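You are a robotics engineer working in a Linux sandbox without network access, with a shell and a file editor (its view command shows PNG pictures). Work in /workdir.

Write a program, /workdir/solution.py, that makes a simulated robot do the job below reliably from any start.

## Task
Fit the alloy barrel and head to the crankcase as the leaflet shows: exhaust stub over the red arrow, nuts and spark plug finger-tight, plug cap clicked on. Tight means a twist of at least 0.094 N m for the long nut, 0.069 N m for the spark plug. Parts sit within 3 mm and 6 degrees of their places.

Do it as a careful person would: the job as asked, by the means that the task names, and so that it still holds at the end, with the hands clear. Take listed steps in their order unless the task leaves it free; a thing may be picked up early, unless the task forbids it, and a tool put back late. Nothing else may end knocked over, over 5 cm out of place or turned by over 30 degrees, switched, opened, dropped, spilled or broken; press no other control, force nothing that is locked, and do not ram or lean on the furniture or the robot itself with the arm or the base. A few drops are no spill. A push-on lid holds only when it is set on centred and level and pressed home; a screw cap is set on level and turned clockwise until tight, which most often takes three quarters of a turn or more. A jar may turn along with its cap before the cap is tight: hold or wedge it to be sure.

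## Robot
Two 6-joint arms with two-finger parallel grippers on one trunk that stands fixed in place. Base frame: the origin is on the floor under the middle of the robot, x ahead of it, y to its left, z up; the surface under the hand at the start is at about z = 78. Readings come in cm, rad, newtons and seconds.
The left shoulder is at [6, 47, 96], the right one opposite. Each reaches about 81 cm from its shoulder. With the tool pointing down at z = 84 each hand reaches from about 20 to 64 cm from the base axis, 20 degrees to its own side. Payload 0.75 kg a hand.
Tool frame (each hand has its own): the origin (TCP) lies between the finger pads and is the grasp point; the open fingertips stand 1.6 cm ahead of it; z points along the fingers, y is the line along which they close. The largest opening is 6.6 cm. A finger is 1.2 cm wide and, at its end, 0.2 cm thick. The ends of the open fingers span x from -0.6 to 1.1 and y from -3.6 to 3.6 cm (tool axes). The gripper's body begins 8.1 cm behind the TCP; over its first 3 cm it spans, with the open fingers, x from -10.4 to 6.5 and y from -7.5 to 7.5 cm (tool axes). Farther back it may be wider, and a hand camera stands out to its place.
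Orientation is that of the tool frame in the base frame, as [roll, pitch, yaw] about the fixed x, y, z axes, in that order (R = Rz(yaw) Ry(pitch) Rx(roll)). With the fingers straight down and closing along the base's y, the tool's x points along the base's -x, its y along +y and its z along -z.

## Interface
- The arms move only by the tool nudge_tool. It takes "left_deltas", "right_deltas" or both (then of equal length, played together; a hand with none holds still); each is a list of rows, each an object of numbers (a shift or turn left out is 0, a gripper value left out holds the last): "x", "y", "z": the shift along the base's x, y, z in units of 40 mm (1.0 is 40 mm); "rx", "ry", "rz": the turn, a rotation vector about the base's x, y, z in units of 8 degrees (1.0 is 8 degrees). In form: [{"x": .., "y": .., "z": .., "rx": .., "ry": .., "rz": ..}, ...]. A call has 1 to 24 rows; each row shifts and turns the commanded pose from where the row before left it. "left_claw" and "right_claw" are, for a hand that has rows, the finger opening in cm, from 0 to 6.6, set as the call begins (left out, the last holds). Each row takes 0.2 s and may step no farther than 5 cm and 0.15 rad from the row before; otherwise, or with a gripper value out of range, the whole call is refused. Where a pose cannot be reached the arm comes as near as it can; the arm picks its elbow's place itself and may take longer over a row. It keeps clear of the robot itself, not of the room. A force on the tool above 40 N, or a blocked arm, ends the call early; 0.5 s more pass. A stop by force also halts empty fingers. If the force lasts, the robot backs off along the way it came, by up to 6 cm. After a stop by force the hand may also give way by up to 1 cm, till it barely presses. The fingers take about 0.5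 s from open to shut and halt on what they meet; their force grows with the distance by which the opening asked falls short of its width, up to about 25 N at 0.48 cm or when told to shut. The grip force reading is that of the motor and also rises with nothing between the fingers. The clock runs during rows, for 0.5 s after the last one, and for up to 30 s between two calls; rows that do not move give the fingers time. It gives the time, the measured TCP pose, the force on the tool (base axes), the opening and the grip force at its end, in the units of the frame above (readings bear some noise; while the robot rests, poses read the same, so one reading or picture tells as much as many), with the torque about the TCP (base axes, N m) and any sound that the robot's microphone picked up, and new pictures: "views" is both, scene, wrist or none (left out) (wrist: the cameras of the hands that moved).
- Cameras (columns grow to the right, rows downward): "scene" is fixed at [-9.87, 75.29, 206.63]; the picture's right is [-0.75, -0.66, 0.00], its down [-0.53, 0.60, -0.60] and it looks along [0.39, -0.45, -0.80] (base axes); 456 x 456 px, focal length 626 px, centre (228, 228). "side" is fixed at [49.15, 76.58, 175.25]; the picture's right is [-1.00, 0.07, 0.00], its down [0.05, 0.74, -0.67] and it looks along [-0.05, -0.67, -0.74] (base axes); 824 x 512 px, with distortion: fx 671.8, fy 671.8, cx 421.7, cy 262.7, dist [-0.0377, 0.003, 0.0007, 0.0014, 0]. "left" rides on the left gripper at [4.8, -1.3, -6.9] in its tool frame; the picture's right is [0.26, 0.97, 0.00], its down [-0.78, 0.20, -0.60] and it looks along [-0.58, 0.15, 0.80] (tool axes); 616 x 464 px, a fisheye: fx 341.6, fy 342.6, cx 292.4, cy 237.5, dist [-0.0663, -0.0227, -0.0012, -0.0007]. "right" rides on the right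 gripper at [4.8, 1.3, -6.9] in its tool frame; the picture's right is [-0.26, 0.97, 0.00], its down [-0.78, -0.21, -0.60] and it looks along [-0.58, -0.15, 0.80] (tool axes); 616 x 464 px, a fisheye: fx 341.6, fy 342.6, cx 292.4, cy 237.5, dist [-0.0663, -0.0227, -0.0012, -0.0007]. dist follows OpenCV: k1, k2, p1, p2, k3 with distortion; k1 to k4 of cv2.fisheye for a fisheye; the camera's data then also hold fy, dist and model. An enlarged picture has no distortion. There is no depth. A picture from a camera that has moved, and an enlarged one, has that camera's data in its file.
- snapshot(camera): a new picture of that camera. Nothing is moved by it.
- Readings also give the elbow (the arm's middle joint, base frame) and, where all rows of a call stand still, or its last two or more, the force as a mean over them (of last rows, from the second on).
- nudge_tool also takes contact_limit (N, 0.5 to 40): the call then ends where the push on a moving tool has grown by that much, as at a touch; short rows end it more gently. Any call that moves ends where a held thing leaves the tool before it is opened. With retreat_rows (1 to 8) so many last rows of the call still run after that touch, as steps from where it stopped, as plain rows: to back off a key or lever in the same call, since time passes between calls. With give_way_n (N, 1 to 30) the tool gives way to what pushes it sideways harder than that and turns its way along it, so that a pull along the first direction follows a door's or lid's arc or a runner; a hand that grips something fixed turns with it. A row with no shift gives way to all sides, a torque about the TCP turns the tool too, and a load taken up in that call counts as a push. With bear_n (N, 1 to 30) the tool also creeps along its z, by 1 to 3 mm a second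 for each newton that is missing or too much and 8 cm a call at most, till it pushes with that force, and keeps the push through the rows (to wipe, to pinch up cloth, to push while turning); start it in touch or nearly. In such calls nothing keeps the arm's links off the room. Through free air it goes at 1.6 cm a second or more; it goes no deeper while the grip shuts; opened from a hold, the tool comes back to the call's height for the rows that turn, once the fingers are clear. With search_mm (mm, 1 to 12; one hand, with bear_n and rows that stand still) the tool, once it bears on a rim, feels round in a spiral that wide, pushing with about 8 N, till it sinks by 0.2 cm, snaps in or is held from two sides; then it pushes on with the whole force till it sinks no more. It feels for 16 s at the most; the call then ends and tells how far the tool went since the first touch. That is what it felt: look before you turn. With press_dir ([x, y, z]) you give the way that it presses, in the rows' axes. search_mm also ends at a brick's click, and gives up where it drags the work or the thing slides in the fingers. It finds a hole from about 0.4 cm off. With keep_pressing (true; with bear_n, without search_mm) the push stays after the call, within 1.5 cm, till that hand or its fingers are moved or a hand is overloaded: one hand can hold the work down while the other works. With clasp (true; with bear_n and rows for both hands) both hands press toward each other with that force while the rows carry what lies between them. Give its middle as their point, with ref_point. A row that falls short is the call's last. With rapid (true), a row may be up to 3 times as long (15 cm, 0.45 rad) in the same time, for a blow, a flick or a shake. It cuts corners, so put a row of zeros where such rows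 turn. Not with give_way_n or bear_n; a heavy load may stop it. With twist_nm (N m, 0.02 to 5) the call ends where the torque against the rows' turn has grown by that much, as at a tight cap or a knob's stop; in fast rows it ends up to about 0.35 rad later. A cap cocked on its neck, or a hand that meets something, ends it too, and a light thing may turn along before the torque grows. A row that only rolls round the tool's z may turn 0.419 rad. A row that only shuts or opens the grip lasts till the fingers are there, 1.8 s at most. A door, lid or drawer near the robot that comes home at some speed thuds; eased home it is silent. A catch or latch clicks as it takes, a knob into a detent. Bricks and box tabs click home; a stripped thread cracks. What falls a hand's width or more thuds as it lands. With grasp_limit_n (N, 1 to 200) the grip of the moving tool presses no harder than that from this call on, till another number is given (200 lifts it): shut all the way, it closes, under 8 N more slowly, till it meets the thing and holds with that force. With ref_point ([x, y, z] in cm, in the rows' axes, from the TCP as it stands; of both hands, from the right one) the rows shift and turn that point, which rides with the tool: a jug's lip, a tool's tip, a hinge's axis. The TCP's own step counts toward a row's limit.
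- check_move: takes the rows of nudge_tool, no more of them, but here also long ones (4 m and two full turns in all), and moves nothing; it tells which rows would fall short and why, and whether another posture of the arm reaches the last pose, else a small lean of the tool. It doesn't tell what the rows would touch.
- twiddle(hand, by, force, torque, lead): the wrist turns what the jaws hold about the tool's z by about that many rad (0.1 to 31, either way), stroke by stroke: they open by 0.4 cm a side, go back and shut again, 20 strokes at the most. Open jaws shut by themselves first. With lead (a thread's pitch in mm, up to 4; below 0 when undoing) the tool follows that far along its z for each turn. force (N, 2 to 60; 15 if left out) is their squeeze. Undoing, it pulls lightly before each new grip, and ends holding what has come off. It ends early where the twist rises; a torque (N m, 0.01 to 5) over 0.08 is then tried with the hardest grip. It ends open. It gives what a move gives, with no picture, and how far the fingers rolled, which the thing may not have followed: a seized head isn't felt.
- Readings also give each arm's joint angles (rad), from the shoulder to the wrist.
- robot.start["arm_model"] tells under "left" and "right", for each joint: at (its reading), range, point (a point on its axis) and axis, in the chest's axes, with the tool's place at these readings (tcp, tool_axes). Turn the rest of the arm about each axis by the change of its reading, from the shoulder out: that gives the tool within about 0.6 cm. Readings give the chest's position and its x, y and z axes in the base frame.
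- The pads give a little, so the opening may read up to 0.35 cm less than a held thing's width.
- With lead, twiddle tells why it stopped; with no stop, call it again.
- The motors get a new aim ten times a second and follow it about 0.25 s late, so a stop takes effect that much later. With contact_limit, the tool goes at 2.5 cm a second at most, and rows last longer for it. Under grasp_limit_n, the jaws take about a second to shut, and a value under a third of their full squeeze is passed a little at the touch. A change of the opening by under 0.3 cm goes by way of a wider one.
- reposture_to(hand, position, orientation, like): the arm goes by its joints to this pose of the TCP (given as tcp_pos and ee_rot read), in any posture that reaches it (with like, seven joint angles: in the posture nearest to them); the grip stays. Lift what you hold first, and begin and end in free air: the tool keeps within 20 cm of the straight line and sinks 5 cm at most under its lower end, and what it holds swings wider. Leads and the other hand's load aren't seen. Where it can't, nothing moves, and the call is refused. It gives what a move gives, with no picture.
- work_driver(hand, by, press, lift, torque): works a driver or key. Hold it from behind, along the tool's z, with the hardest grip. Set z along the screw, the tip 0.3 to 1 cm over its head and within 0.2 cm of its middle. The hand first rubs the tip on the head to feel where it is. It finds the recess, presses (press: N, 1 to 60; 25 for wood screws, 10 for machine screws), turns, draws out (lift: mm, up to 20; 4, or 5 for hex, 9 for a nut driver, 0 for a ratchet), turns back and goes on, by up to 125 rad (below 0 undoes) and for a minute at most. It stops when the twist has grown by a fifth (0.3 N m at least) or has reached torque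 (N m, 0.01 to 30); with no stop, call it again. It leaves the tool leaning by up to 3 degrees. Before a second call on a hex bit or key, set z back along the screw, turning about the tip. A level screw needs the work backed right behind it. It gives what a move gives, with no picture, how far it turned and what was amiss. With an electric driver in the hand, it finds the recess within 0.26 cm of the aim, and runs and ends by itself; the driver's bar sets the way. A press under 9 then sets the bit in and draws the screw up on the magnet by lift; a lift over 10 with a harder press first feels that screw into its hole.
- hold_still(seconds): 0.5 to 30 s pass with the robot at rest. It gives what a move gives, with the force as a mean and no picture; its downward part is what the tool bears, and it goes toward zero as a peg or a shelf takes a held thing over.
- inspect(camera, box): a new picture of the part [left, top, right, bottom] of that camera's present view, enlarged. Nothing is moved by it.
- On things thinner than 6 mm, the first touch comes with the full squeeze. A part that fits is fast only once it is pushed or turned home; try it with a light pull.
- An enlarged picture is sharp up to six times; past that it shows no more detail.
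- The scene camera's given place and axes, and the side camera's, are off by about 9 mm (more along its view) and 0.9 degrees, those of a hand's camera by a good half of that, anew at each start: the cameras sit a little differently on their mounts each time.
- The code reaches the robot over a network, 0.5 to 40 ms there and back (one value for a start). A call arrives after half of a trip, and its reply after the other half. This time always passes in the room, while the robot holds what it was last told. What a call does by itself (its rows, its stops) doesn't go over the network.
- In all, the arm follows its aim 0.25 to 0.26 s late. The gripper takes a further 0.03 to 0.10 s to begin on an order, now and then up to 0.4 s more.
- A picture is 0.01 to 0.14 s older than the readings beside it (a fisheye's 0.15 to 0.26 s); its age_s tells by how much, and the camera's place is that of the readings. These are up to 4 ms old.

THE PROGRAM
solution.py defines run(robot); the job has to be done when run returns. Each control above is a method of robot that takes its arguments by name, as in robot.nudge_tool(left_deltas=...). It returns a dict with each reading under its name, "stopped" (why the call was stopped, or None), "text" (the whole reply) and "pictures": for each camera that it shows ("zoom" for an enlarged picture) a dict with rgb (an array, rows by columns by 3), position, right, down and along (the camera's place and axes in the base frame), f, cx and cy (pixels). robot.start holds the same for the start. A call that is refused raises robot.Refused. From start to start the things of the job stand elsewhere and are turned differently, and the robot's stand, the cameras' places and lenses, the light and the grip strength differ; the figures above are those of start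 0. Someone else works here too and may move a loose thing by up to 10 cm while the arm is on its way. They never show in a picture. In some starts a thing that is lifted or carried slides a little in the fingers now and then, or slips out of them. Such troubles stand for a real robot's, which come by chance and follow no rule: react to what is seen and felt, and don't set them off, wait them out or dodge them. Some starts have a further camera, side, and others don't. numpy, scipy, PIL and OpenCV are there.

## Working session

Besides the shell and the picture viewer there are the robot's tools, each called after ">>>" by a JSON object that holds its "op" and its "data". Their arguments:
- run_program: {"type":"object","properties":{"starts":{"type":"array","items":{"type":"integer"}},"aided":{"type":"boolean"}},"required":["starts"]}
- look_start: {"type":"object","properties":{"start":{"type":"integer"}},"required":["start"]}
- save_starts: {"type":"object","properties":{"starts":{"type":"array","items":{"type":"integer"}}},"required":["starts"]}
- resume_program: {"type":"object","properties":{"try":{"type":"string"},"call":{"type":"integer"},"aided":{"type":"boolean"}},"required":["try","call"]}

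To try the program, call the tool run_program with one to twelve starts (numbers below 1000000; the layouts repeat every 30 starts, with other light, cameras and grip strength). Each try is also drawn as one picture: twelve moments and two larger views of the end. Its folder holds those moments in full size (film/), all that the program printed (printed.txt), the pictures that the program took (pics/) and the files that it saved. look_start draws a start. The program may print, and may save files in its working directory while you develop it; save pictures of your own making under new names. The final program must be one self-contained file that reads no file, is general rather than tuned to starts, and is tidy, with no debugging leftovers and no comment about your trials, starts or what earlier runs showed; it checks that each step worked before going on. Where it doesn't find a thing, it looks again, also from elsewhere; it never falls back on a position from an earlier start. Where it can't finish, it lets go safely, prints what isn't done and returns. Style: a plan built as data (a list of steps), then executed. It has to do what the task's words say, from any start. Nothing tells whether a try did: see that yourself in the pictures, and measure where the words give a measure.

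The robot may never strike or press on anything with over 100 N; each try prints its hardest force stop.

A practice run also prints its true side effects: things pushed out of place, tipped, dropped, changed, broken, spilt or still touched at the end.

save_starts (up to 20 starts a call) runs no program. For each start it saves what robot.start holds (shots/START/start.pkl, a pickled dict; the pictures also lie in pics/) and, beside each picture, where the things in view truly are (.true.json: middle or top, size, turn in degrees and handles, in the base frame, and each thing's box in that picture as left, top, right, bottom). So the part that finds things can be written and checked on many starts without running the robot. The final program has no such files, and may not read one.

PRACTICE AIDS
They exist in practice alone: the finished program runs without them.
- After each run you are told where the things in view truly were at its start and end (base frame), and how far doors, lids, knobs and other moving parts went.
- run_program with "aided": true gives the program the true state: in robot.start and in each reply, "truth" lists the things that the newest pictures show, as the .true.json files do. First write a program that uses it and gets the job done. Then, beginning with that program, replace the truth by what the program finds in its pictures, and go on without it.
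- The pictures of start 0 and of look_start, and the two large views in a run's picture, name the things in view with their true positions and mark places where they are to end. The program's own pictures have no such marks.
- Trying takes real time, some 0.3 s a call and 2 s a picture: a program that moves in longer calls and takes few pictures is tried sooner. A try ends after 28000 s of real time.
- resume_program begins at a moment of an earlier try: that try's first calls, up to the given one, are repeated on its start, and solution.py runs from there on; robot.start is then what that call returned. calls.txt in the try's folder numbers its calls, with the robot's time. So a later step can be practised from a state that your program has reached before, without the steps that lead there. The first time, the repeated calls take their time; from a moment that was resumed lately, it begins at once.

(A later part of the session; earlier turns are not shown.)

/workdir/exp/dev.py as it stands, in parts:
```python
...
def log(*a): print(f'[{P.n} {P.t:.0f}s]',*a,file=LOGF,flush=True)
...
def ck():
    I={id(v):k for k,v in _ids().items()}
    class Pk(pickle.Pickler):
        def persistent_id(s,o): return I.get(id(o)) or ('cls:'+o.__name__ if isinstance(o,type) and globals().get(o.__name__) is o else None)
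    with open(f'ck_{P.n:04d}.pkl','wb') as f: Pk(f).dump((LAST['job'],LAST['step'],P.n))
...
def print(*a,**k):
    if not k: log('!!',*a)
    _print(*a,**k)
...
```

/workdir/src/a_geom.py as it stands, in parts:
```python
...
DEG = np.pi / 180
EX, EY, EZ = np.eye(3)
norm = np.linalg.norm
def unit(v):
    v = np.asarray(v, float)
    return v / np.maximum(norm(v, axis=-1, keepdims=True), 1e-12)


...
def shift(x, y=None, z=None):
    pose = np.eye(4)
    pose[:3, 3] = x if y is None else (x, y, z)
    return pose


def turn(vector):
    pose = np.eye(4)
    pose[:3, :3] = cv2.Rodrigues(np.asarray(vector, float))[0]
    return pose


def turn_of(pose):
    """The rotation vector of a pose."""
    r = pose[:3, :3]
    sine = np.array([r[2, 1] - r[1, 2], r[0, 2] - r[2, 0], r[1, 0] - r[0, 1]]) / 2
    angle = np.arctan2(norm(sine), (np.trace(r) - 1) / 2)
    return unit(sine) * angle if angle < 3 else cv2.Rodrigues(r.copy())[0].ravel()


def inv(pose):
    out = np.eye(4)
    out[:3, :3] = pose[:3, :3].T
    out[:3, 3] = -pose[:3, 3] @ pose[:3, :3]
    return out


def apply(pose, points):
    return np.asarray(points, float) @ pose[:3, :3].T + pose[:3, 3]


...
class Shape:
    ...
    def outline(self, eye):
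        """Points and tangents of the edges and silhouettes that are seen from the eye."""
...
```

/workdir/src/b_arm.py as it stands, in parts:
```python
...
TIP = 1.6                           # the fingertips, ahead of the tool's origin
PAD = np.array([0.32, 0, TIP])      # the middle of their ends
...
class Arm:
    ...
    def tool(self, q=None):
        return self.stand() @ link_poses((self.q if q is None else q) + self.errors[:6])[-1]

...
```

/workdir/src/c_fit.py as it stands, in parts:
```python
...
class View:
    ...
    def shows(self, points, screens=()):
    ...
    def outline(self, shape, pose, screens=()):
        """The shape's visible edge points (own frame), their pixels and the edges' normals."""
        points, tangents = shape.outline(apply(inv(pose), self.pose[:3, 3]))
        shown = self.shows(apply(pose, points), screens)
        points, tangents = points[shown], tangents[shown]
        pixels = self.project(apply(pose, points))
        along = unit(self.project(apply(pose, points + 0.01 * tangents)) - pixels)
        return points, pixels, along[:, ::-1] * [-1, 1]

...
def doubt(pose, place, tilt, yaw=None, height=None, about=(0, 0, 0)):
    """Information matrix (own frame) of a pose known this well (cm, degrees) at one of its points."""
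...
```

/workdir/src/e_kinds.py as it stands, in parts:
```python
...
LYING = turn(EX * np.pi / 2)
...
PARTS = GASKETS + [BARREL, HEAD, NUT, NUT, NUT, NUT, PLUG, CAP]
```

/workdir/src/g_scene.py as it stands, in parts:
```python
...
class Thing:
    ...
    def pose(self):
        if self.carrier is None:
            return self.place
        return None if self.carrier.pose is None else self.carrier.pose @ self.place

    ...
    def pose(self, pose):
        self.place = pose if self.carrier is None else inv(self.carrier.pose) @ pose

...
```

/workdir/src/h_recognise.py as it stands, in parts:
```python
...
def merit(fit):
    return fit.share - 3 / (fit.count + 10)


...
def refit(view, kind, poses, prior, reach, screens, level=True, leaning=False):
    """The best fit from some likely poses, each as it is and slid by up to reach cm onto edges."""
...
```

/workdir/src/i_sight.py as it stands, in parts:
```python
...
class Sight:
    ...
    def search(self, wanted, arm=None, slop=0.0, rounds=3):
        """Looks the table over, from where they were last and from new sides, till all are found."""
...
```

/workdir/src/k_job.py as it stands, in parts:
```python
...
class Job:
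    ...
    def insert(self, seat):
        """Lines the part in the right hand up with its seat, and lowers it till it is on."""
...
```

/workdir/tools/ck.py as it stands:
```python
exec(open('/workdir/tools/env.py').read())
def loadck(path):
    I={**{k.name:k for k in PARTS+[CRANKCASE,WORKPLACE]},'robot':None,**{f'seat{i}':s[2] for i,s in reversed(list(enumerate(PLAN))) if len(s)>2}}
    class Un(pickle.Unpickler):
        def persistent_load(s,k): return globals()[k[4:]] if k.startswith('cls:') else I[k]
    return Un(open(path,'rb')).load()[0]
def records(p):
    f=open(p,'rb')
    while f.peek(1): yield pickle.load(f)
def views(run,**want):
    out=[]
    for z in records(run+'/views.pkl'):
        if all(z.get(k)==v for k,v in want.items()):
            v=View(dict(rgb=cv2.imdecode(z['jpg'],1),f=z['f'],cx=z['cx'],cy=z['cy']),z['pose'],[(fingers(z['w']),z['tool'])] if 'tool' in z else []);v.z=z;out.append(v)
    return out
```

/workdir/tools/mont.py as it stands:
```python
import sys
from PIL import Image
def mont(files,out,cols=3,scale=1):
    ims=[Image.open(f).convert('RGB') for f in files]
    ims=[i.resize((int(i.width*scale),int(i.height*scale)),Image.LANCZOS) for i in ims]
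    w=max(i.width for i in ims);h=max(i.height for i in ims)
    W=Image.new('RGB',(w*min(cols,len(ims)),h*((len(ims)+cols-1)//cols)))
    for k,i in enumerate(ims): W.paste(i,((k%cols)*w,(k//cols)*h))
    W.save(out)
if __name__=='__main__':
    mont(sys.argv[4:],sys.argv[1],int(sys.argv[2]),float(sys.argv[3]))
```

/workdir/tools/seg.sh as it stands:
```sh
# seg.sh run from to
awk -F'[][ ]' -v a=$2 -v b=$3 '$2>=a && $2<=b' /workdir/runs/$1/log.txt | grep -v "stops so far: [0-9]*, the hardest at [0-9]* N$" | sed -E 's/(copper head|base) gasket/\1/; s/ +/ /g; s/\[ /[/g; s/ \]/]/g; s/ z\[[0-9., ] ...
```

```bash
cd /workdir; R=runs/037_start365; python3 tools/mont.py pics/m.png 4 0.55 $R/o_0237.jpg $R/o_0241.jpg $R/o_0265.jpg runs/037_start372/o_0317.jpg; grep -E "^ *(71[4-9]|72[0-3])\b" runs/037_start372/calls.txt | cut -c1-200; grep -h " roll " runs/037_*/log.txt | awk '{print ($0 ~ /STOP/ ? "S":"-"), int($NF*5)/5}' | sort | uniq -c | tr '\n' ';'
```

```text
714 957.8 s nudge_tool
715 959.8 s nudge_tool
716 960.5 s nudge_tool
717 962.7 s nudge_tool
718 963.6 s nudge_tool
719 964.7 s nudge_tool
720 965.6 s nudge_tool
721 966.9 s nudge_tool
722 970.6 s nudge_tool
723 972.0 s nudge_tool
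      1 - 20.4;     18 - 20.8;     89 - 21;     81 - 21.2;     72 - 21.4;     39 - 21.6;     30 - 21.8;     24 - 22;     15 - 22.2;      2 S 20;      6 S 20.4;      2 S 20.6;     22 S 21;     39 S 21.2;      8 S 21.4;      3 S 21.8;      3 S 22;
```

View /workdir/pics/m.png

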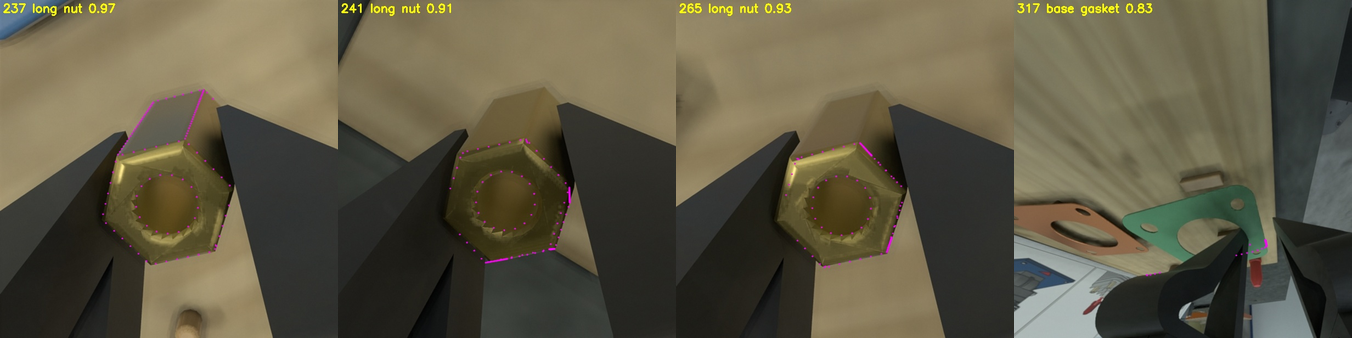

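```bash
cd /workdir; n=$(grep -m1 "!!.*40 N" runs/037_start369/log.txt | sed -E 's/\[([0-9]+).*/\1/'); grep "STEP\|!!" runs/037_start369/log.txt | tail -10 | cut -c1-22 | tr '\n' ' '; echo; W=150 bash tools/seg.sh 037_start369 $((n-14)) $((n)) | grep -v "sweep";  n=$(grep -m1 "!!.*blocked" runs/037_start369/log.txt | sed -E 's/\[([0-9]+).*/\1/');echo; W=150 bash tools/seg.sh 037_start369 $((n-8)) $((n+45)) | grep -v "sweep"
```

```text
[517 667s] STEP 6 fit  [549 701s] STEP 7 run  [673 871s] STEP 8 run  [780 1034s] STEP 9 run [897 1207s] STEP 10 ru [1152 1448s] !! Setbac [1156 1458s] !! Setbac [1170 1481s] !! Setbac [1411 1751s] !! Setbac [1609 1991s] !! Setbac 
[1138 1437s] nudge_tool {'twist_nm': 0.1, 'rapid': True} right hand out of reach, approached as far as the arm can: row 1 (row 1: joint 6 at its end (
[1138 1437s] roll 3.05>3.04 lag 0 Mz 0.28 w 1.28 tip 21.07
[1139 1437s] nudge_tool {'twist_nm': 0.1, 'rapid': True} right hand out of reach, approached as far as the arm can: row 1 (row 1: joint 6 at its end (
[1139 1437s] roll 3.04>3.04 lag 0 Mz 0.24 w 1.28 tip 21.09
[1140 1438s] nudge_tool {'twist_nm': 0.1, 'rapid': True} right hand out of reach, approached as far as the arm can: row 1 (row 1: joint 6 at its end (
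[1140 1438s] roll 3.04>3.04 lag 0 Mz 0.21 w 1.28 tip 21.09
[1141 1439s] nudge_tool {'twist_nm': 0.1, 'rapid': True} right hand out of reach, approached as far as the arm can: row 1 (row 1: joint 6 at its end (
[1141 1439s] roll 3.04>3.04 lag 0 Mz 0.28 w 1.27 tip 21.13
[1142 1440s] nudge_tool {'twist_nm': 0.1, 'rapid': True} right hand out of reach, approached as far as the arm can: row 1 (row 1: joint 6 at its end (
[1142 1440s] roll 3.04>3.04 lag 0 Mz 0.23 w 1.27 tip 21.13
[1143 1440s] nudge_tool {'twist_nm': 0.1, 'rapid': True} right hand out of reach, approached as far as the arm can: row 1 (row 1: joint 6 at its end (
[1143 1440s] roll 3.04>3.04 lag 0 Mz 0.27 w 1.27 tip 21.13
[1144 1441s] nudge_tool {'twist_nm': 0.1, 'rapid': True} right hand out of reach, approached as far as the arm can: row 1 (row 1: joint 6 at its end (
[1144 1441s] roll 3.04>3.04 lag 0 Mz 0.23 w 1.27 tip 21.12
[1145 1442s] nudge_tool {'twist_nm': 0.1, 'rapid': True} right hand out of reach, approached as far as the arm can: row 1 (row 1: joint 6 at its end (
[1145 1442s] roll 3.04>3.04 lag 0 Mz 0.14 w 1.24 tip 21.16
[1146 1443s] nudge_tool {'twist_nm': 0.1, 'rapid': True} right hand out of reach, approached as far as the arm can: row 1 (row 1: joint 6 at its end (
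[1146 1443s] roll 3.04>3.04 lag 0 Mz 0.15 w 1.24 tip 21.16
[1147 1443s] nudge_tool {'twist_nm': 0.1, 'rapid': True} right hand out of reach, approached as far as the arm can: row 1 (row 1: joint 6 at its end (
[1147 1443s] roll 3.04>3.04 lag 0 Mz 0.28 w 1.24 tip 21.2
[1148 1444s] nudge_tool {'twist_nm': 0.1, 'rapid': True} right hand out of reach, approached as far as the arm can: row 1 (row 1: joint 6 at its end (
[1148 1444s] roll 3.04>3.04 lag 0 Mz 0.27 w 1.24 tip 21.2
[1149 1445s] nudge_tool {'twist_nm': 0.1, 'rapid': True} right hand out of reach, approached as far as the arm can: row 1 (row 1: joint 6 at its end (
[1149 1445s] roll 3.04>3.04 lag 0 Mz 0.29 w 1.24 tip 21.2
[1150 1446s] nudge_tool {'twist_nm': 0.1, 'rapid': True} right hand out of reach, approached as far as the arm can: row 1 (row 1: joint 6 at its end (
[1150 1446s] roll 3.04>3.03 lag 0 Mz 0.33 w 1.24 tip 21.2
[1151 1446s] nudge_tool {'twist_nm': 0.1, 'rapid': True} right hand out of reach, approached as far as the arm can: row 1 (row 1: joint 6 at its end (
[1151 1446s] roll 3.03>3.03 lag 0 Mz 0.31 w 1.24 tip 21.2
[1152 1448s] nudge_tool {'twist_nm': 0.1, 'rapid': True} right hand out of reach, approached as far as the arm can: row 1 (row 1: joint 6 at its end (
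[1152 1448s] !! Setback in 'run a long nut down': the right arm was stopped in row 2 (right hand): the force on the tool passed its limit at 40 N (the
[1152 1448s] RECOVER

[1148 1444s] nudge_tool {'twist_nm': 0.1, 'rapid': True} right hand out of reach, approached as far as the arm can: row 1 (row 1: joint 6 at its end (
[1148 1444s] roll 3.04>3.04 lag 0 Mz 0.27 w 1.24 tip 21.2
[1149 1445s] nudge_tool {'twist_nm': 0.1, 'rapid': True} right hand out of reach, approached as far as the arm can: row 1 (row 1: joint 6 at its end (
[1149 1445s] roll 3.04>3.04 lag 0 Mz 0.29 w 1.24 tip 21.2
[1150 1446s] nudge_tool {'twist_nm': 0.1, 'rapid': True} right hand out of reach, approached as far as the arm can: row 1 (row 1: joint 6 at its end (
[1150 1446s] roll 3.04>3.03 lag 0 Mz 0.33 w 1.24 tip 21.2
[1151 1446s] nudge_tool {'twist_nm': 0.1, 'rapid': True} right hand out of reach, approached as far as the arm can: row 1 (row 1: joint 6 at its end (
[1151 1446s] roll 3.03>3.03 lag 0 Mz 0.31 w 1.24 tip 21.2
[1152 1448s] nudge_tool {'twist_nm': 0.1, 'rapid': True} right hand out of reach, approached as far as the arm can: row 1 (row 1: joint 6 at its end (
[1152 1448s] !! Setback in 'run a long nut down': the right arm was stopped in row 2 (right hand): the force on the tool passed its limit at 40 N (the
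[1152 1448s] RECOVER
[1156 1458s] nudge_tool {} stops so far: 2, the hardest at 40 N|stopped in row 9 (right hand): the arm was blocked (hand on something outside); the co
[1156 1458s] !! Setback in 'run a long nut down': the right arm was stopped in row 9 (right hand): the arm was blocked (hand on something outside); th
[1156 1458s] RECOVER
[1163 1468s] refit r crankcase m0.23 n266 BAD d [0.26 -0.3 -0.23] [0.3 -1.4 -11.6] [42.44 -20.92 88.88] y107.9 t1.3 | true [41.6, -25.4, 89.1] y140.0 
[1166 1474s] refit r crankcase m0.68 n584 d [-0.65 -5.3 0.05] [-0.3 0.6 19.9] [41.53 -25.92 89.15] y139.3 t0.8 | true [41.6, -25.4, 89.1] y140.0 t1 
[1166 1474s] PICK right long nut [43.32 -16.84 100.11] y-30.8 t0.6 lean 1 use 2 cost 0.0
[1170 1481s] refit r long nut m-0.30 n0 BAD d [0.83 1.22 -0.01] [0.1 -0. -0.1] [44.15 -15.62 100.11] y-30.9 t0.6 | true [41.1, -21.6, 100.0] y87.0 t1 
[1170 1481s] !! Setback in 'run a long nut down': the long nut is not where it was
[1170 1481s] RECOVER
[1175 1486s] refit r crankcase m0.84 n894 d [-0.12 -0.29 -0.11] [1.2 -0.1 0.4] [41.42 -26.2 89.05] y139.8 t1.2 | true [41.6, -25.4, 89.1] y140.0 t1 
[1190 1506s] examine r long nut m0.51 n95 False [54.14 -30.13 79.54] y41.4 t43.7 | true [45.4, -25.2, 99.7] y-68.0 t1
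[1193 1508s] examine r long nut m0.52 n97 False [53.24 -30.07 79.5] y-49.1 t50.7 | true [45.4, -25.2, 99.7] y-68.0 t1
[1201 1517s] examine l long nut m0.43 n56 False [54.13 30.52 79.85] y-45.8 t90.4 | true [41.1, -21.6, 100.0] y87.0 t1
```

```bash
cd /workdir; grep "spark plug" runs/037_start385/log.txt | grep -v sweep | sed -E 's/ +/ /g; s/\[ /[/g; s/ z\[[0-9., ]*\]//' | grep -v "False" | cut -c1-160 | head -14; n=$(grep -m1 "!!.*43 N" runs/037_start385/log.txt | sed -E 's/\[([0-9]+).*/\1/'); W=150 bash tools/seg.sh 037_start385 $((n-24)) $((n)) | grep -v settle
```

```text
[115 178s] examine r spark plug m0.81 n197 True [39. 4.09 81.09] y14.7 t1.4 | true [38.6, 3.6, 81.2] y104.0 t0
[1085 1436s] STEP 19 screw the spark plug in cpu 46
[1085 1436s] PICK right spark plug [39. 4.09 81.15] y14.7 t0.0 lean 15 use 1 cost 0.3
[1089 1442s] refit r spark plug m0.14 n43 BAD d [-1.49 -0.51 -0. ] [0.1 -0.7 -14.3] [37.51 3.58 81.15] y0.4 t0.7 | true [21.9, -17.5, 0.8] y179.0 t95 z[-0.7, 2.
[1089 1442s] !! Setback in 'screw the spark plug in': the spark plug is not where it was
[1260 1635s] examine r spark plug m0.58 n116 True [69.95 36.28 78.78] y-17.4 t88.2 | true [21.9, -17.5, 0.8] y179.0 t95 z[-0.7, 2.3]
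[1260 1635s] !! Setback in 'screw the spark plug in': neither hand can get at the spark plug
[1469 1885s] examine l spark plug m0.61 n145 True [67.75 34.15 80.5 ] y-45.1 t65.5 | true [21.9, -17.5, 0.8] y179.0 t95 z[-0.7, 2.3]
[1512 1931s] examine l spark plug m0.58 n145 True [68.24 33.94 80.23] y-30.5 t71.5 | true [21.9, -17.5, 0.8] y179.0 t95 z[-0.7, 2.3]
[1542 1972s] !! Setback in 'screw the spark plug in': the spark plug is nowhere to be seen
[1826 2285s] !! Setback in 'screw the spark plug in': the spark plug is nowhere to be seen
[2068 2565s] examine l spark plug m0.60 n159 True [68.86 32.04 80.54] y92.9 t50.3 | true [21.9, -17.5, 0.8] y179.0 t95 z[-0.7, 2.3]
[2068 2565s] PICK left spark plug [68.86 32.04 80.54] y92.9 t50.3 lean 25 use 0 cost 0.9
[2072 2570s] refit l spark plug m0.53 n144 d [-0. 0.88 0.51] [-9.6 9.5 -23.5] [68.85 32.92 81.05] y69.5 t58.3 | true [21.9, -17.5, 0.8] y179.0 t95 z[-0.7, 2.3] 
[415 526s] refit r alloy barrel m0.77 n209 d [-0.01 0.08 -0.06] [0.4 -0.1 -0.2] [50.43 -31.45 92.94] y-18.5 t0.6 | true [49.7, -32.6, 92.9] y-19.0 t0 
[415 526s] STEP 5 fit the head gasket cpu 22
[415 526s] PICK left copper head [60.31 6.59 80.05] y82.3 t0.0 lean 40 use 1 cost 0.3
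[420 536s] refit l copper head m0.92 n139 d [-0.03 -0.13 -0.] [0.1 -0.2 -0.2] [60.28 6.45 80.05] y82.2 t0.2 | true [60.0, 5.9, 80.0] y-98.0 t0 
[424 540s] sink left -0.05 moved [-0.07 0.03 -0.65] [0.1 0.2 0.] F [-1. 1.9 2.8]
[425 542s] closed 2.33 of 2.45
[428 544s] grip l copper head m0.57 n26 BAD d [0.19 -0.01 0.08] [1.9 39.4 1.9] [60.97 6.45 83.59] y83.8 t38.1 | true [60.1, 6.0, 84.1] y-82.0 t3 w2.33
[431 548s] grip l copper head m0.75 n14 d [-1.12 -0.37 -0.73] [-3.9 20.6 2.2] [47.15 6.65 84.97] y105.1 t20.3 | true [45.7, 6.5, 83.9] y-63.0 t4 w2.33
[436 555s] nudge_tool {} stops so far: 1, the hardest at 43 N|stopped in row 3 (left hand): the force on the tool passed its limit at 43 N (the readin
[436 555s] !! Setback in 'fit the head gasket': the left arm was stopped in row 3 (left hand): the force on the tool passed its limit at 43 N (the rea
[436 555s] RECOVER
```

```bash
cd /workdir
cat > /tmp/s.py <<'E'
import glob,re,numpy as np
for f in sorted(glob.glob('runs/03[47]_*/log.txt')):
  for l in open(f):
    if ' grip ' in l and 'BAD' not in l:
        m=re.search(r' d \[(.*?)\] \[(.*?)\]',l);d,r=[np.array(x.split(),float) for x in m.groups()]
        if np.abs(d).max()>.35 or np.abs(r).max()>6 and 'nut' not in l or np.abs(r[:2]).max()>6: print(f[14:17],re.sub(r'\] \[[^\]]*\] y\S+','] ',re.sub(r'true \[.*?\] y\S+| z\[.*?\]','',re.sub(' +',' ',l.strip())))[:130])
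E
python3 /tmp/s.py
```

```text
301 [498 643s] grip l copper head gasket m0.94 n146 d [ 0.17 -0.06 -0.36] [ 0.8 -0.5 3. ]  t0.6 |  t1 w2.4
301 [822 1072s] grip l long nut m0.91 n131 d [-0.08 -0.01 0.2 ] [16.7 6.2 13.5]  t96.5 |  t90 w1.37
301 [825 1078s] grip l long nut m0.91 n147 d [-0.04 -0.01 -0.11] [ 5.7 -7.2 6.7]  t6.4 |  t6 w1.37
305 [180 270s] grip r alloy barrel m0.96 n176 d [-0.42 0.14 -0.13] [-1.8 0.8 5.9]  t16.3 |  t17 w3.65
307 [214 284s] grip r alloy barrel m0.84 n214 d [-0.1 0.33 0.42] [-7.8 -0.2 -1.6]  t19.7 |  t19 w3.75
307 [468 638s] grip r base gasket m0.97 n142 d [-0.19 -0.04 -0.41] [-2.4 -0.1 3.9]  t0.7 |  t1 w2.25
309 [196 282s] grip r alloy barrel m0.80 n210 d [-1.09 -0.27 1.06] [ 5.3 -27.1 -4.5]  t11.6 |  t12 w3.61
318 [410 579s] grip r base gasket m0.97 n141 d [-0.06 -0.69 -0.08] [ 0.3 -0.9 -3.2]  t8.0 |  t7 w2.21
318 [449 622s] grip r alloy barrel m0.84 n205 d [-0.11 -0.07 -0.39] [ 0.1 0.3 -0.1]  t2.6 |  t2 w3.64
327 [162 213s] grip r alloy barrel m0.96 n180 d [-0.39 0.14 -0.36] [-3.9 0.7 6.9]  t1.2 |  t1 w3.63
361 [196 274s] grip r cylinder head m0.94 n370 d [0.04 0.01 0.62] [-0.4 0.9 -0. ]  t3.1 |  t3 w5.87
361 [454 580s] grip r alloy barrel m0.74 n243 d [-0.06 -0.17 0.8 ] [ 0.5 -0.2 -0.5]  t5.5 |  t3 w3.68
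361 [811 1048s] grip l long nut m0.90 n141 d [-0.15 -0.02 0.34] [-1. 9.9 -1.2]  t100.0 |  t90 w1.37
361 [815 1054s] grip l long nut m0.83 n136 d [ 0.11 -0.06 -0.39] [ 1.3 -13.2 2.3]  t12.4 |  t9 w1.37
361 [925 1208s] grip l long nut m0.97 n108 d [-0.51 0.07 0.11] [ -1.5 -15.2 -0.1]  t15.1 |  t0 w1.2
361 [1334 1754s] grip r plug cap m0.94 n140 d [-0.02 -0.05 -0.21] [ -0.7 -11.3 -0.8]  t91.0 |  t91 w1.91
362 [174 264s] grip r long nut m0.86 n99 d [-1.54 -0.27 1.21] [ 6.1 -28.9 -3.2]  t29.6 |  t1 w1.22
362 [177 270s] grip r long nut m0.95 n100 d [ 1.57 0.27 -1.08] [-6. 28.3 3.3]  t30.2 |  t30 w1.22
362 [358 503s] grip r base gasket m0.98 n145 d [-0.4 0.04 -0.3 ] [-3.3 -0.2 5.9]  t1.0 |  t1 w2.25
365 [181 267s] grip r alloy barrel m0.63 n154 d [-0.28 -0.63 -0.1 ] [ 4.6 -7.5 2.3]  t18.4 |  t15 w3.71
365 [185 277s] grip r alloy barrel m0.71 n161 d [ 0.6 -0.03 0.39] [ 0.5 10.6 -0.8]  t14.2 |  t16 w3.73
365 [241 349s] grip r long nut m0.91 n130 d [-0.72 -0.28 0.13] [ 6.3 -21.4 3. ]  t21.2 |  t2 w1.25
365 [265 380s] grip r long nut m0.93 n107 d [-0.7 -0.3 0.22] [ 6.3 -17.4 1.2]  t18.5 |  t1 w1.24
367 [300 421s] grip r long nut m0.98 n115 d [-0.01 -0.17 0.09] [ 9. 0.7 -10. ]  t24.3 |  t24 w1.22
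367 [534 704s] grip r copper head gasket m0.95 n133 d [ 0.26 0. -0.05] [-0. -0.2 12.7]  t0.4 |  t1 w2.34
367 [1077 1444s] grip l spark plug m0.89 n129 d [ 0.12 -0.09 0.13] [-2.4 0.7 13. ]  t1.6 |  t1 w0.95
369 [399 526s] grip r alloy barrel m0.83 n218 d [-1.36 -0.3 1. ] [ 5.8 -31.2 -7. ]  t16.0 |  t16 w3.64
369 [533 687s] grip r cylinder head m0.90 n356 d [ 0.07 -0.05 0.69] [0.6 1.8 0.2]  t2.7 |  t2 w5.85
369 [691 896s] grip l long nut m0.92 n125 d [-0.77 -0.03 -0.43] [11. -3.8 11.4]  t6.1 |  t2 w1.19
372 [208 292s] grip r long nut m0.93 n106 d [-0.48 -0.11 0.01] [ 3. -14.7 0.4]  t15.2 |  t1 w1.19
372 [317 441s] grip r base gasket m0.83 n30 d [-1.13 -0.26 -0.04] [ 3.8 41.3 4.2]  t41.8 |  t4 w2.2
372 [320 447s] grip r base gasket m0.84 n77 d [-0.56 0.22 -0.85] [ -0.4 -12.7 2.9]  t15.0 |  t43 w2.2
372 [334 469s] grip r base gasket m0.95 n90 d [-0.61 0.7 -0.32] [-0.8 -3.6 -1.8]  t25.4 |  t29 w2.2
372 [361 500s] grip r base gasket m0.98 n139 d [-0.21 0.17 -0.17] [ 0.2 -1.5 -14.1]  t1.7 |  t2 w2.13
372 [437 588s] grip r copper head gasket m0.98 n135 d [-0.41 -0.1 -0.31] [-4.3 -0.2 6.1]  t1.5 |  t1 w2.45
378 [207 280s] grip r long nut m0.94 n111 d [-0.61 -0.2 0.11] [ 3.5 -18.4 0.9]  t18.5 |  t1 w1.23
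378 [211 290s] grip r long nut m0.95 n110 d [-0.09 -0. 0.37] [ 0.3 1.2 -1. ]  t4.0 |  t20 w1.23
385 [338 447s] grip r base gasket m0.98 n145 d [-0.52 0.08 -0.29] [ 3. -0.2 -5.7]  t1.1 |  t1 w2.24
385 [431 548s] grip l copper head gasket m0.75 n14 d [-1.12 -0.37 -0.73] [-3.9 20.6 2.2]  t20.3 |  t4 w2.33
387 [168 256s] grip r alloy barrel m0.78 n242 d [-2.21 -0.37 0.68] [ 4.2 -35.6 -0.4]  t38.9 |  t34 w3.64
387 [510 686s] grip l copper head gasket m0.87 n144 d [ 0.45 0.08 -0.23] [3.8 0. 5.6]  t0.8 |  t0 w2.41
```

```bash
cd /workdir; export OMP_NUM_THREADS=1 OPENBLAS_NUM_THREADS=1; cat > /tmp/e5.py <<'E'
import sys;sys.path.insert(0,'tools');from sub import *
sub('c','''        """The shape's visible edge points (own frame), their pixels and the edges' normals."""
        points, tangents = shape.outline(apply(inv(pose), self.pose[:3, 3]))
        shown = self.shows(apply(pose, points), screens)
''','''        """The edge points (own frame) that are seen, and not end-on, with their pixels and normals."""
        eye = apply(inv(pose), self.pose[:3, 3])
        points, tangents = shape.outline(eye)
        shown = self.shows(apply(pose, points), screens) & (norm(np.cross(unit(points - eye), tangents), axis=1) > 0.2)
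''')
E
python3 /tmp/e5.py; sed -n 216,222p src/a_geom.py; cat > exp/q10.py <<'E'
exec(open('/workdir/tools/ck.py').read())
K={k.name:k for k in PARTS}
for run,ns in {361:(811,815,925,1334),362:(174,),365:(241,265),372:(208,317),378:(207,),385:(428,)}.items():
  for v in views(f'runs/037_start{run}',held=True):
    z=v.z
    if z['n'] not in ns: continue
    k=K[z['kind']];tool=z['tool'];grip=inv(tool)@z['start'];pinch=shift(0.2,0,TIP-.2);out=[]
    prior=doubt(LYING@grip,.4,5,8,.15,apply(inv(grip),pinch[:3,3]))
    for p in (0,10,-10,22,-22):
        f=refit(v,k,[tool@pinch@turn(EY*p*DEG)@inv(pinch)@grip],prior,.8,[],False);out.append(f'm{merit(f):.2f} n{f.count} a{(turn_of(f.pose@inv(z["start"]))@tool[:3,1])/DEG:.0f}')
    print(run,z['n'],k.name[-6:],' | '.join(out))
E
python3 exp/q10.py
```

```text
        rows = [self.edges]
        for side in (1, -1):
            spoke = cosine * unit(radial) + side * sine * np.cross(axis, unit(radial))
            rows.append(np.c_[centre + radius * spoke, axis + slope * spoke][sine[:, 0] > 0.1])
        rows = np.concatenate(rows)
        rows = rows[~self.hides(rows[:, :3], eye)]
        return rows[:, :3], rows[:, 3:]
361 811 ng nut m0.93 n133 a10 | m0.93 n139 a1 | m0.93 n140 a1 | m0.95 n144 a1 | m0.74 n109 a-18
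361 815 ng nut m0.82 n123 a-3 | m0.78 n120 a-2 | m0.83 n136 a-13 | m0.78 n120 a-2 | m0.83 n136 a-13
361 925 ng nut m0.89 n66 a-0 | m0.89 n66 a-0 | m0.90 n54 a-15 | m0.89 n66 a-0 | m0.91 n52 a-16
361 1334 ug cap m0.65 n110 a-7 | m0.41 n30 a9 | m0.94 n141 a-11 | m0.18 n20 a23 | m0.94 n140 a-11
362 174 ng nut m0.83 n109 a-1 | m0.84 n110 a-1 | m0.83 n109 a-1 | m0.43 n65 a18 | m0.68 n40 a-29
365 241 ng nut m0.75 n84 a0 | m0.76 n84 a0 | m0.85 n54 a-12 | m0.34 n48 a13 | m0.88 n59 a-13
365 265 ng nut m0.80 n87 a-1 | m0.80 n87 a-0 | m0.90 n55 a-14 | m0.82 n91 a-0 | m0.84 n55 a-21
372 208 ng nut m0.96 n75 a-1 | m0.96 n75 a-1 | m0.92 n57 a-10 | m0.34 n48 a12 | m0.85 n58 a-9
372 317 gasket m0.57 n84 a-2 | m0.95 n137 a-0 | m0.63 n92 a-6 | m0.36 n59 a15 | m0.53 n79 a-12
378 207 ng nut m0.91 n99 a-1 | m0.89 n98 a-1 | m0.87 n56 a-14 | m0.90 n99 a-0 | m0.92 n59 a-18
385 428 gasket m0.45 n63 a0 | m0.41 n51 a4 | m0.54 n72 a-2 | m0.24 n6 a24 | m0.38 n52 a-16
```

```bash
cd /workdir; cat > tools/merits.py <<'E'
import glob,re,sys,numpy as np,collections
D=collections.defaultdict(list)
for f in sorted(glob.glob(f'runs/{sys.argv[1]}_*/log.txt')):
  on=False
  for l in open(f):
    on|='STEP 1 ' in l
    m=re.search(r'(examine|refit) . (.*) m([-0-9.]+) n\d+ .*\[([^\]]*)\] y\S+ t(\S+) \| true \[(.*?)\] y\S+ t(\d+)',l)
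    if m and on and m[2].split()[-1] in('nut','plug','cap'):
        p,t=np.array(m[4].split(),float),np.array(m[6].split(','),float);ok=np.linalg.norm(p-t)<1.3 and abs(min(float(m[5]),180-float(m[5]))-min(int(m[7]),180-int(m[7])))<15
        D[m[2],m[1]+('-seat' if p[2]>95 else ''),ok].append(float(m[3]))
for k in sorted(D): print(k,len(D[k]),np.sort(D[k])[:6] if k[2] else np.sort(D[k])[-6:])
E
python3 tools/merits.py '03[47]'; bash tools/seg.sh 037_start372 790 800 | cut -c1-120
```

```text
('long nut', 'examine', False) 95 [0.79 0.8  0.84 0.85 0.85 0.88]
('long nut', 'examine', True) 82 [0.37 0.51 0.59 0.61 0.61 0.62]
('long nut', 'refit', np.False_) 6 [0.26 0.59 0.61 0.63 0.69 0.9 ]
('long nut', 'refit', True) 108 [0.49 0.51 0.55 0.57 0.57 0.75]
('long nut', 'refit-seat', np.False_) 1 [-0.3]
('long nut', 'refit-seat', True) 28 [0.81 0.81 0.82 0.83 0.83 0.84]
('plug cap', 'examine', np.False_) 3 [0.47 0.54 0.55]
('plug cap', 'examine', True) 22 [0.75 0.76 0.77 0.78 0.81 0.82]
('plug cap', 'refit', True) 13 [0.81 0.83 0.85 0.92 0.93 0.94]
('plug cap', 'refit-seat', True) 3 [0.93 0.96 0.97]
('spark plug', 'examine', np.False_) 363 [0.64 0.68 0.69 0.71 0.85 0.87]
('spark plug', 'examine', True) 18 [0.71 0.73 0.74 0.75 0.76 0.77]
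('spark plug', 'refit', np.False_) 4 [-0.3   0.11  0.14  0.53]
('spark plug', 'refit', True) 11 [0.86 0.89 0.89 0.89 0.93 0.93]
('spark plug', 'refit-seat', True) 6 [0.85 0.85 0.87 0.89 0.91 0.93]
[796 1069s] refit r crankcase m0.84 n566 d [-0.09 0.18 -0.02] [1. 0.5 0.1] [48.21 -27.28 89.11] y-50.3 t0.4 | true [48.4
[800 1076s] refit r crankcase m0.46 n297 BAD d [0.06 -0.23 0.01] [-0.9 0.8 -0.] [48.26 -27.51 89.17] y-50.3 t1.2 | true 
[800 1076s] !! Setback in 'run a long nut down': the engine is not where it was
[800 1076s] cpu 53
```

```bash
cd /workdir; grep -h "examine . \(spark plug\|long nut\) m0.\(6[89]\|[789]\)" runs/037_*/log.txt | python3 -c "
import sys,re,numpy as np
for l in sys.stdin:
    m=re.search(r'\[([^\]]*)\] y\S+ t(\S+) \| true \[(.*?)\] y\S+ t(\d+)',l)
    if m and (np.linalg.norm(np.array(m[1].split(),float)-np.array(m[3].split(','),float))>1.3 or abs(min(float(m[2]),180-float(m[2]))-int(m[4]))>15): print(re.sub(' +',' ',l.strip())[:125])"; grep -h "refit . long nut m0.[45]" runs/037_*/log.txt | sed -E 's/ +/ /g' | cut -c1-150 | head -5; grep -h "refit r crankcase" runs/037_*/log.txt | awk '{print $6}' | sort | uniq -c | head -24 | tr '\n' ' ' | sed -E 's/ +/ /g'
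```

```text
[161 251s] examine r spark plug m0.85 n10 False [54.94 -1.09 80.61] y-70.7 t96.2 | true [31.1, 24.6, 82.4] y77.0 t0 z[79.2, 8
[120 192s] examine r long nut m0.79 n121 True [63.66 4.24 79.45] y-3.8 t0.7 | true [63.6, 5.6, 79.5] y-34.0 t0 z[78.0, 81.0]
[1210 1525s] examine r long nut m0.85 n65 False [ 64.09 -19.42 80.55] y-86.1 t48.3 | true [45.4, -25.2, 99.7] y-68.0 t1 z[98.
[1486 1843s] examine r long nut m0.72 n129 True [41.54 16.19 80.18] y-95.1 t93.3 | true [41.1, -21.6, 100.0] y87.0 t1 z[98.4,
[1488 1843s] examine r long nut m0.84 n68 False [54.67 15.21 81.18] y46.9 t51.4 | true [41.1, -21.6, 100.0] y87.0 t1 z[98.4, 
[1187 1550s] examine l spark plug m0.87 n41 False [75.49 36.89 78.8 ] y89.9 t90.0 | true [21.9, -17.5, 0.8] y179.0 t95 z[-0.7
[1446 1857s] examine l spark plug m0.71 n85 False [68.84 21.55 80.44] y95.1 t48.8 | true [21.9, -17.5, 0.8] y179.0 t95 z[-0.7
[2007 2501s] examine l spark plug m0.68 n78 False [68.07 34.35 81.17] y-99.4 t32.7 | true [21.9, -17.5, 0.8] y179.0 t95 z[-0.
[116 193s] examine r long nut m0.88 n131 True [41.27 6.94 79.52] y13.1 t0.3 | true [40.7, 6.7, 80.7] y-77.0 t0 z[79.2, 82.2]
[142 218s] examine r long nut m0.74 n34 False [59.15 27.59 79.85] y-90.5 t90.1 | true [48.2, 29.5, 80.7] y173.0 t0 z[79.2, 82
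[299 431s] refit r long nut m0.59 n92 d [ 0.32 -0.58 -0.08] [ 1.2 -0.3 -48.8] [39.71 -7.96 80.62] y38.7 t1.2 | true [39.3, -7.9, 79.8] y-1.0 t90 z[79.
 1 m0.23 3 m0.46 2 m0.48 3 m0.49 3 m0.51 1 m0.52 2 m0.53 4 m0.54 1 m0.55 1 m0.57 2 m0.58 1 m0.59 4 m0.60 3 m0.61 2 m0.62 3 m0.63 4 m0.64 5 m0.65 2 m0.66 4 m0.67 6 m0.68 2 m0.69 8 m0.70 11 m0.71 
```

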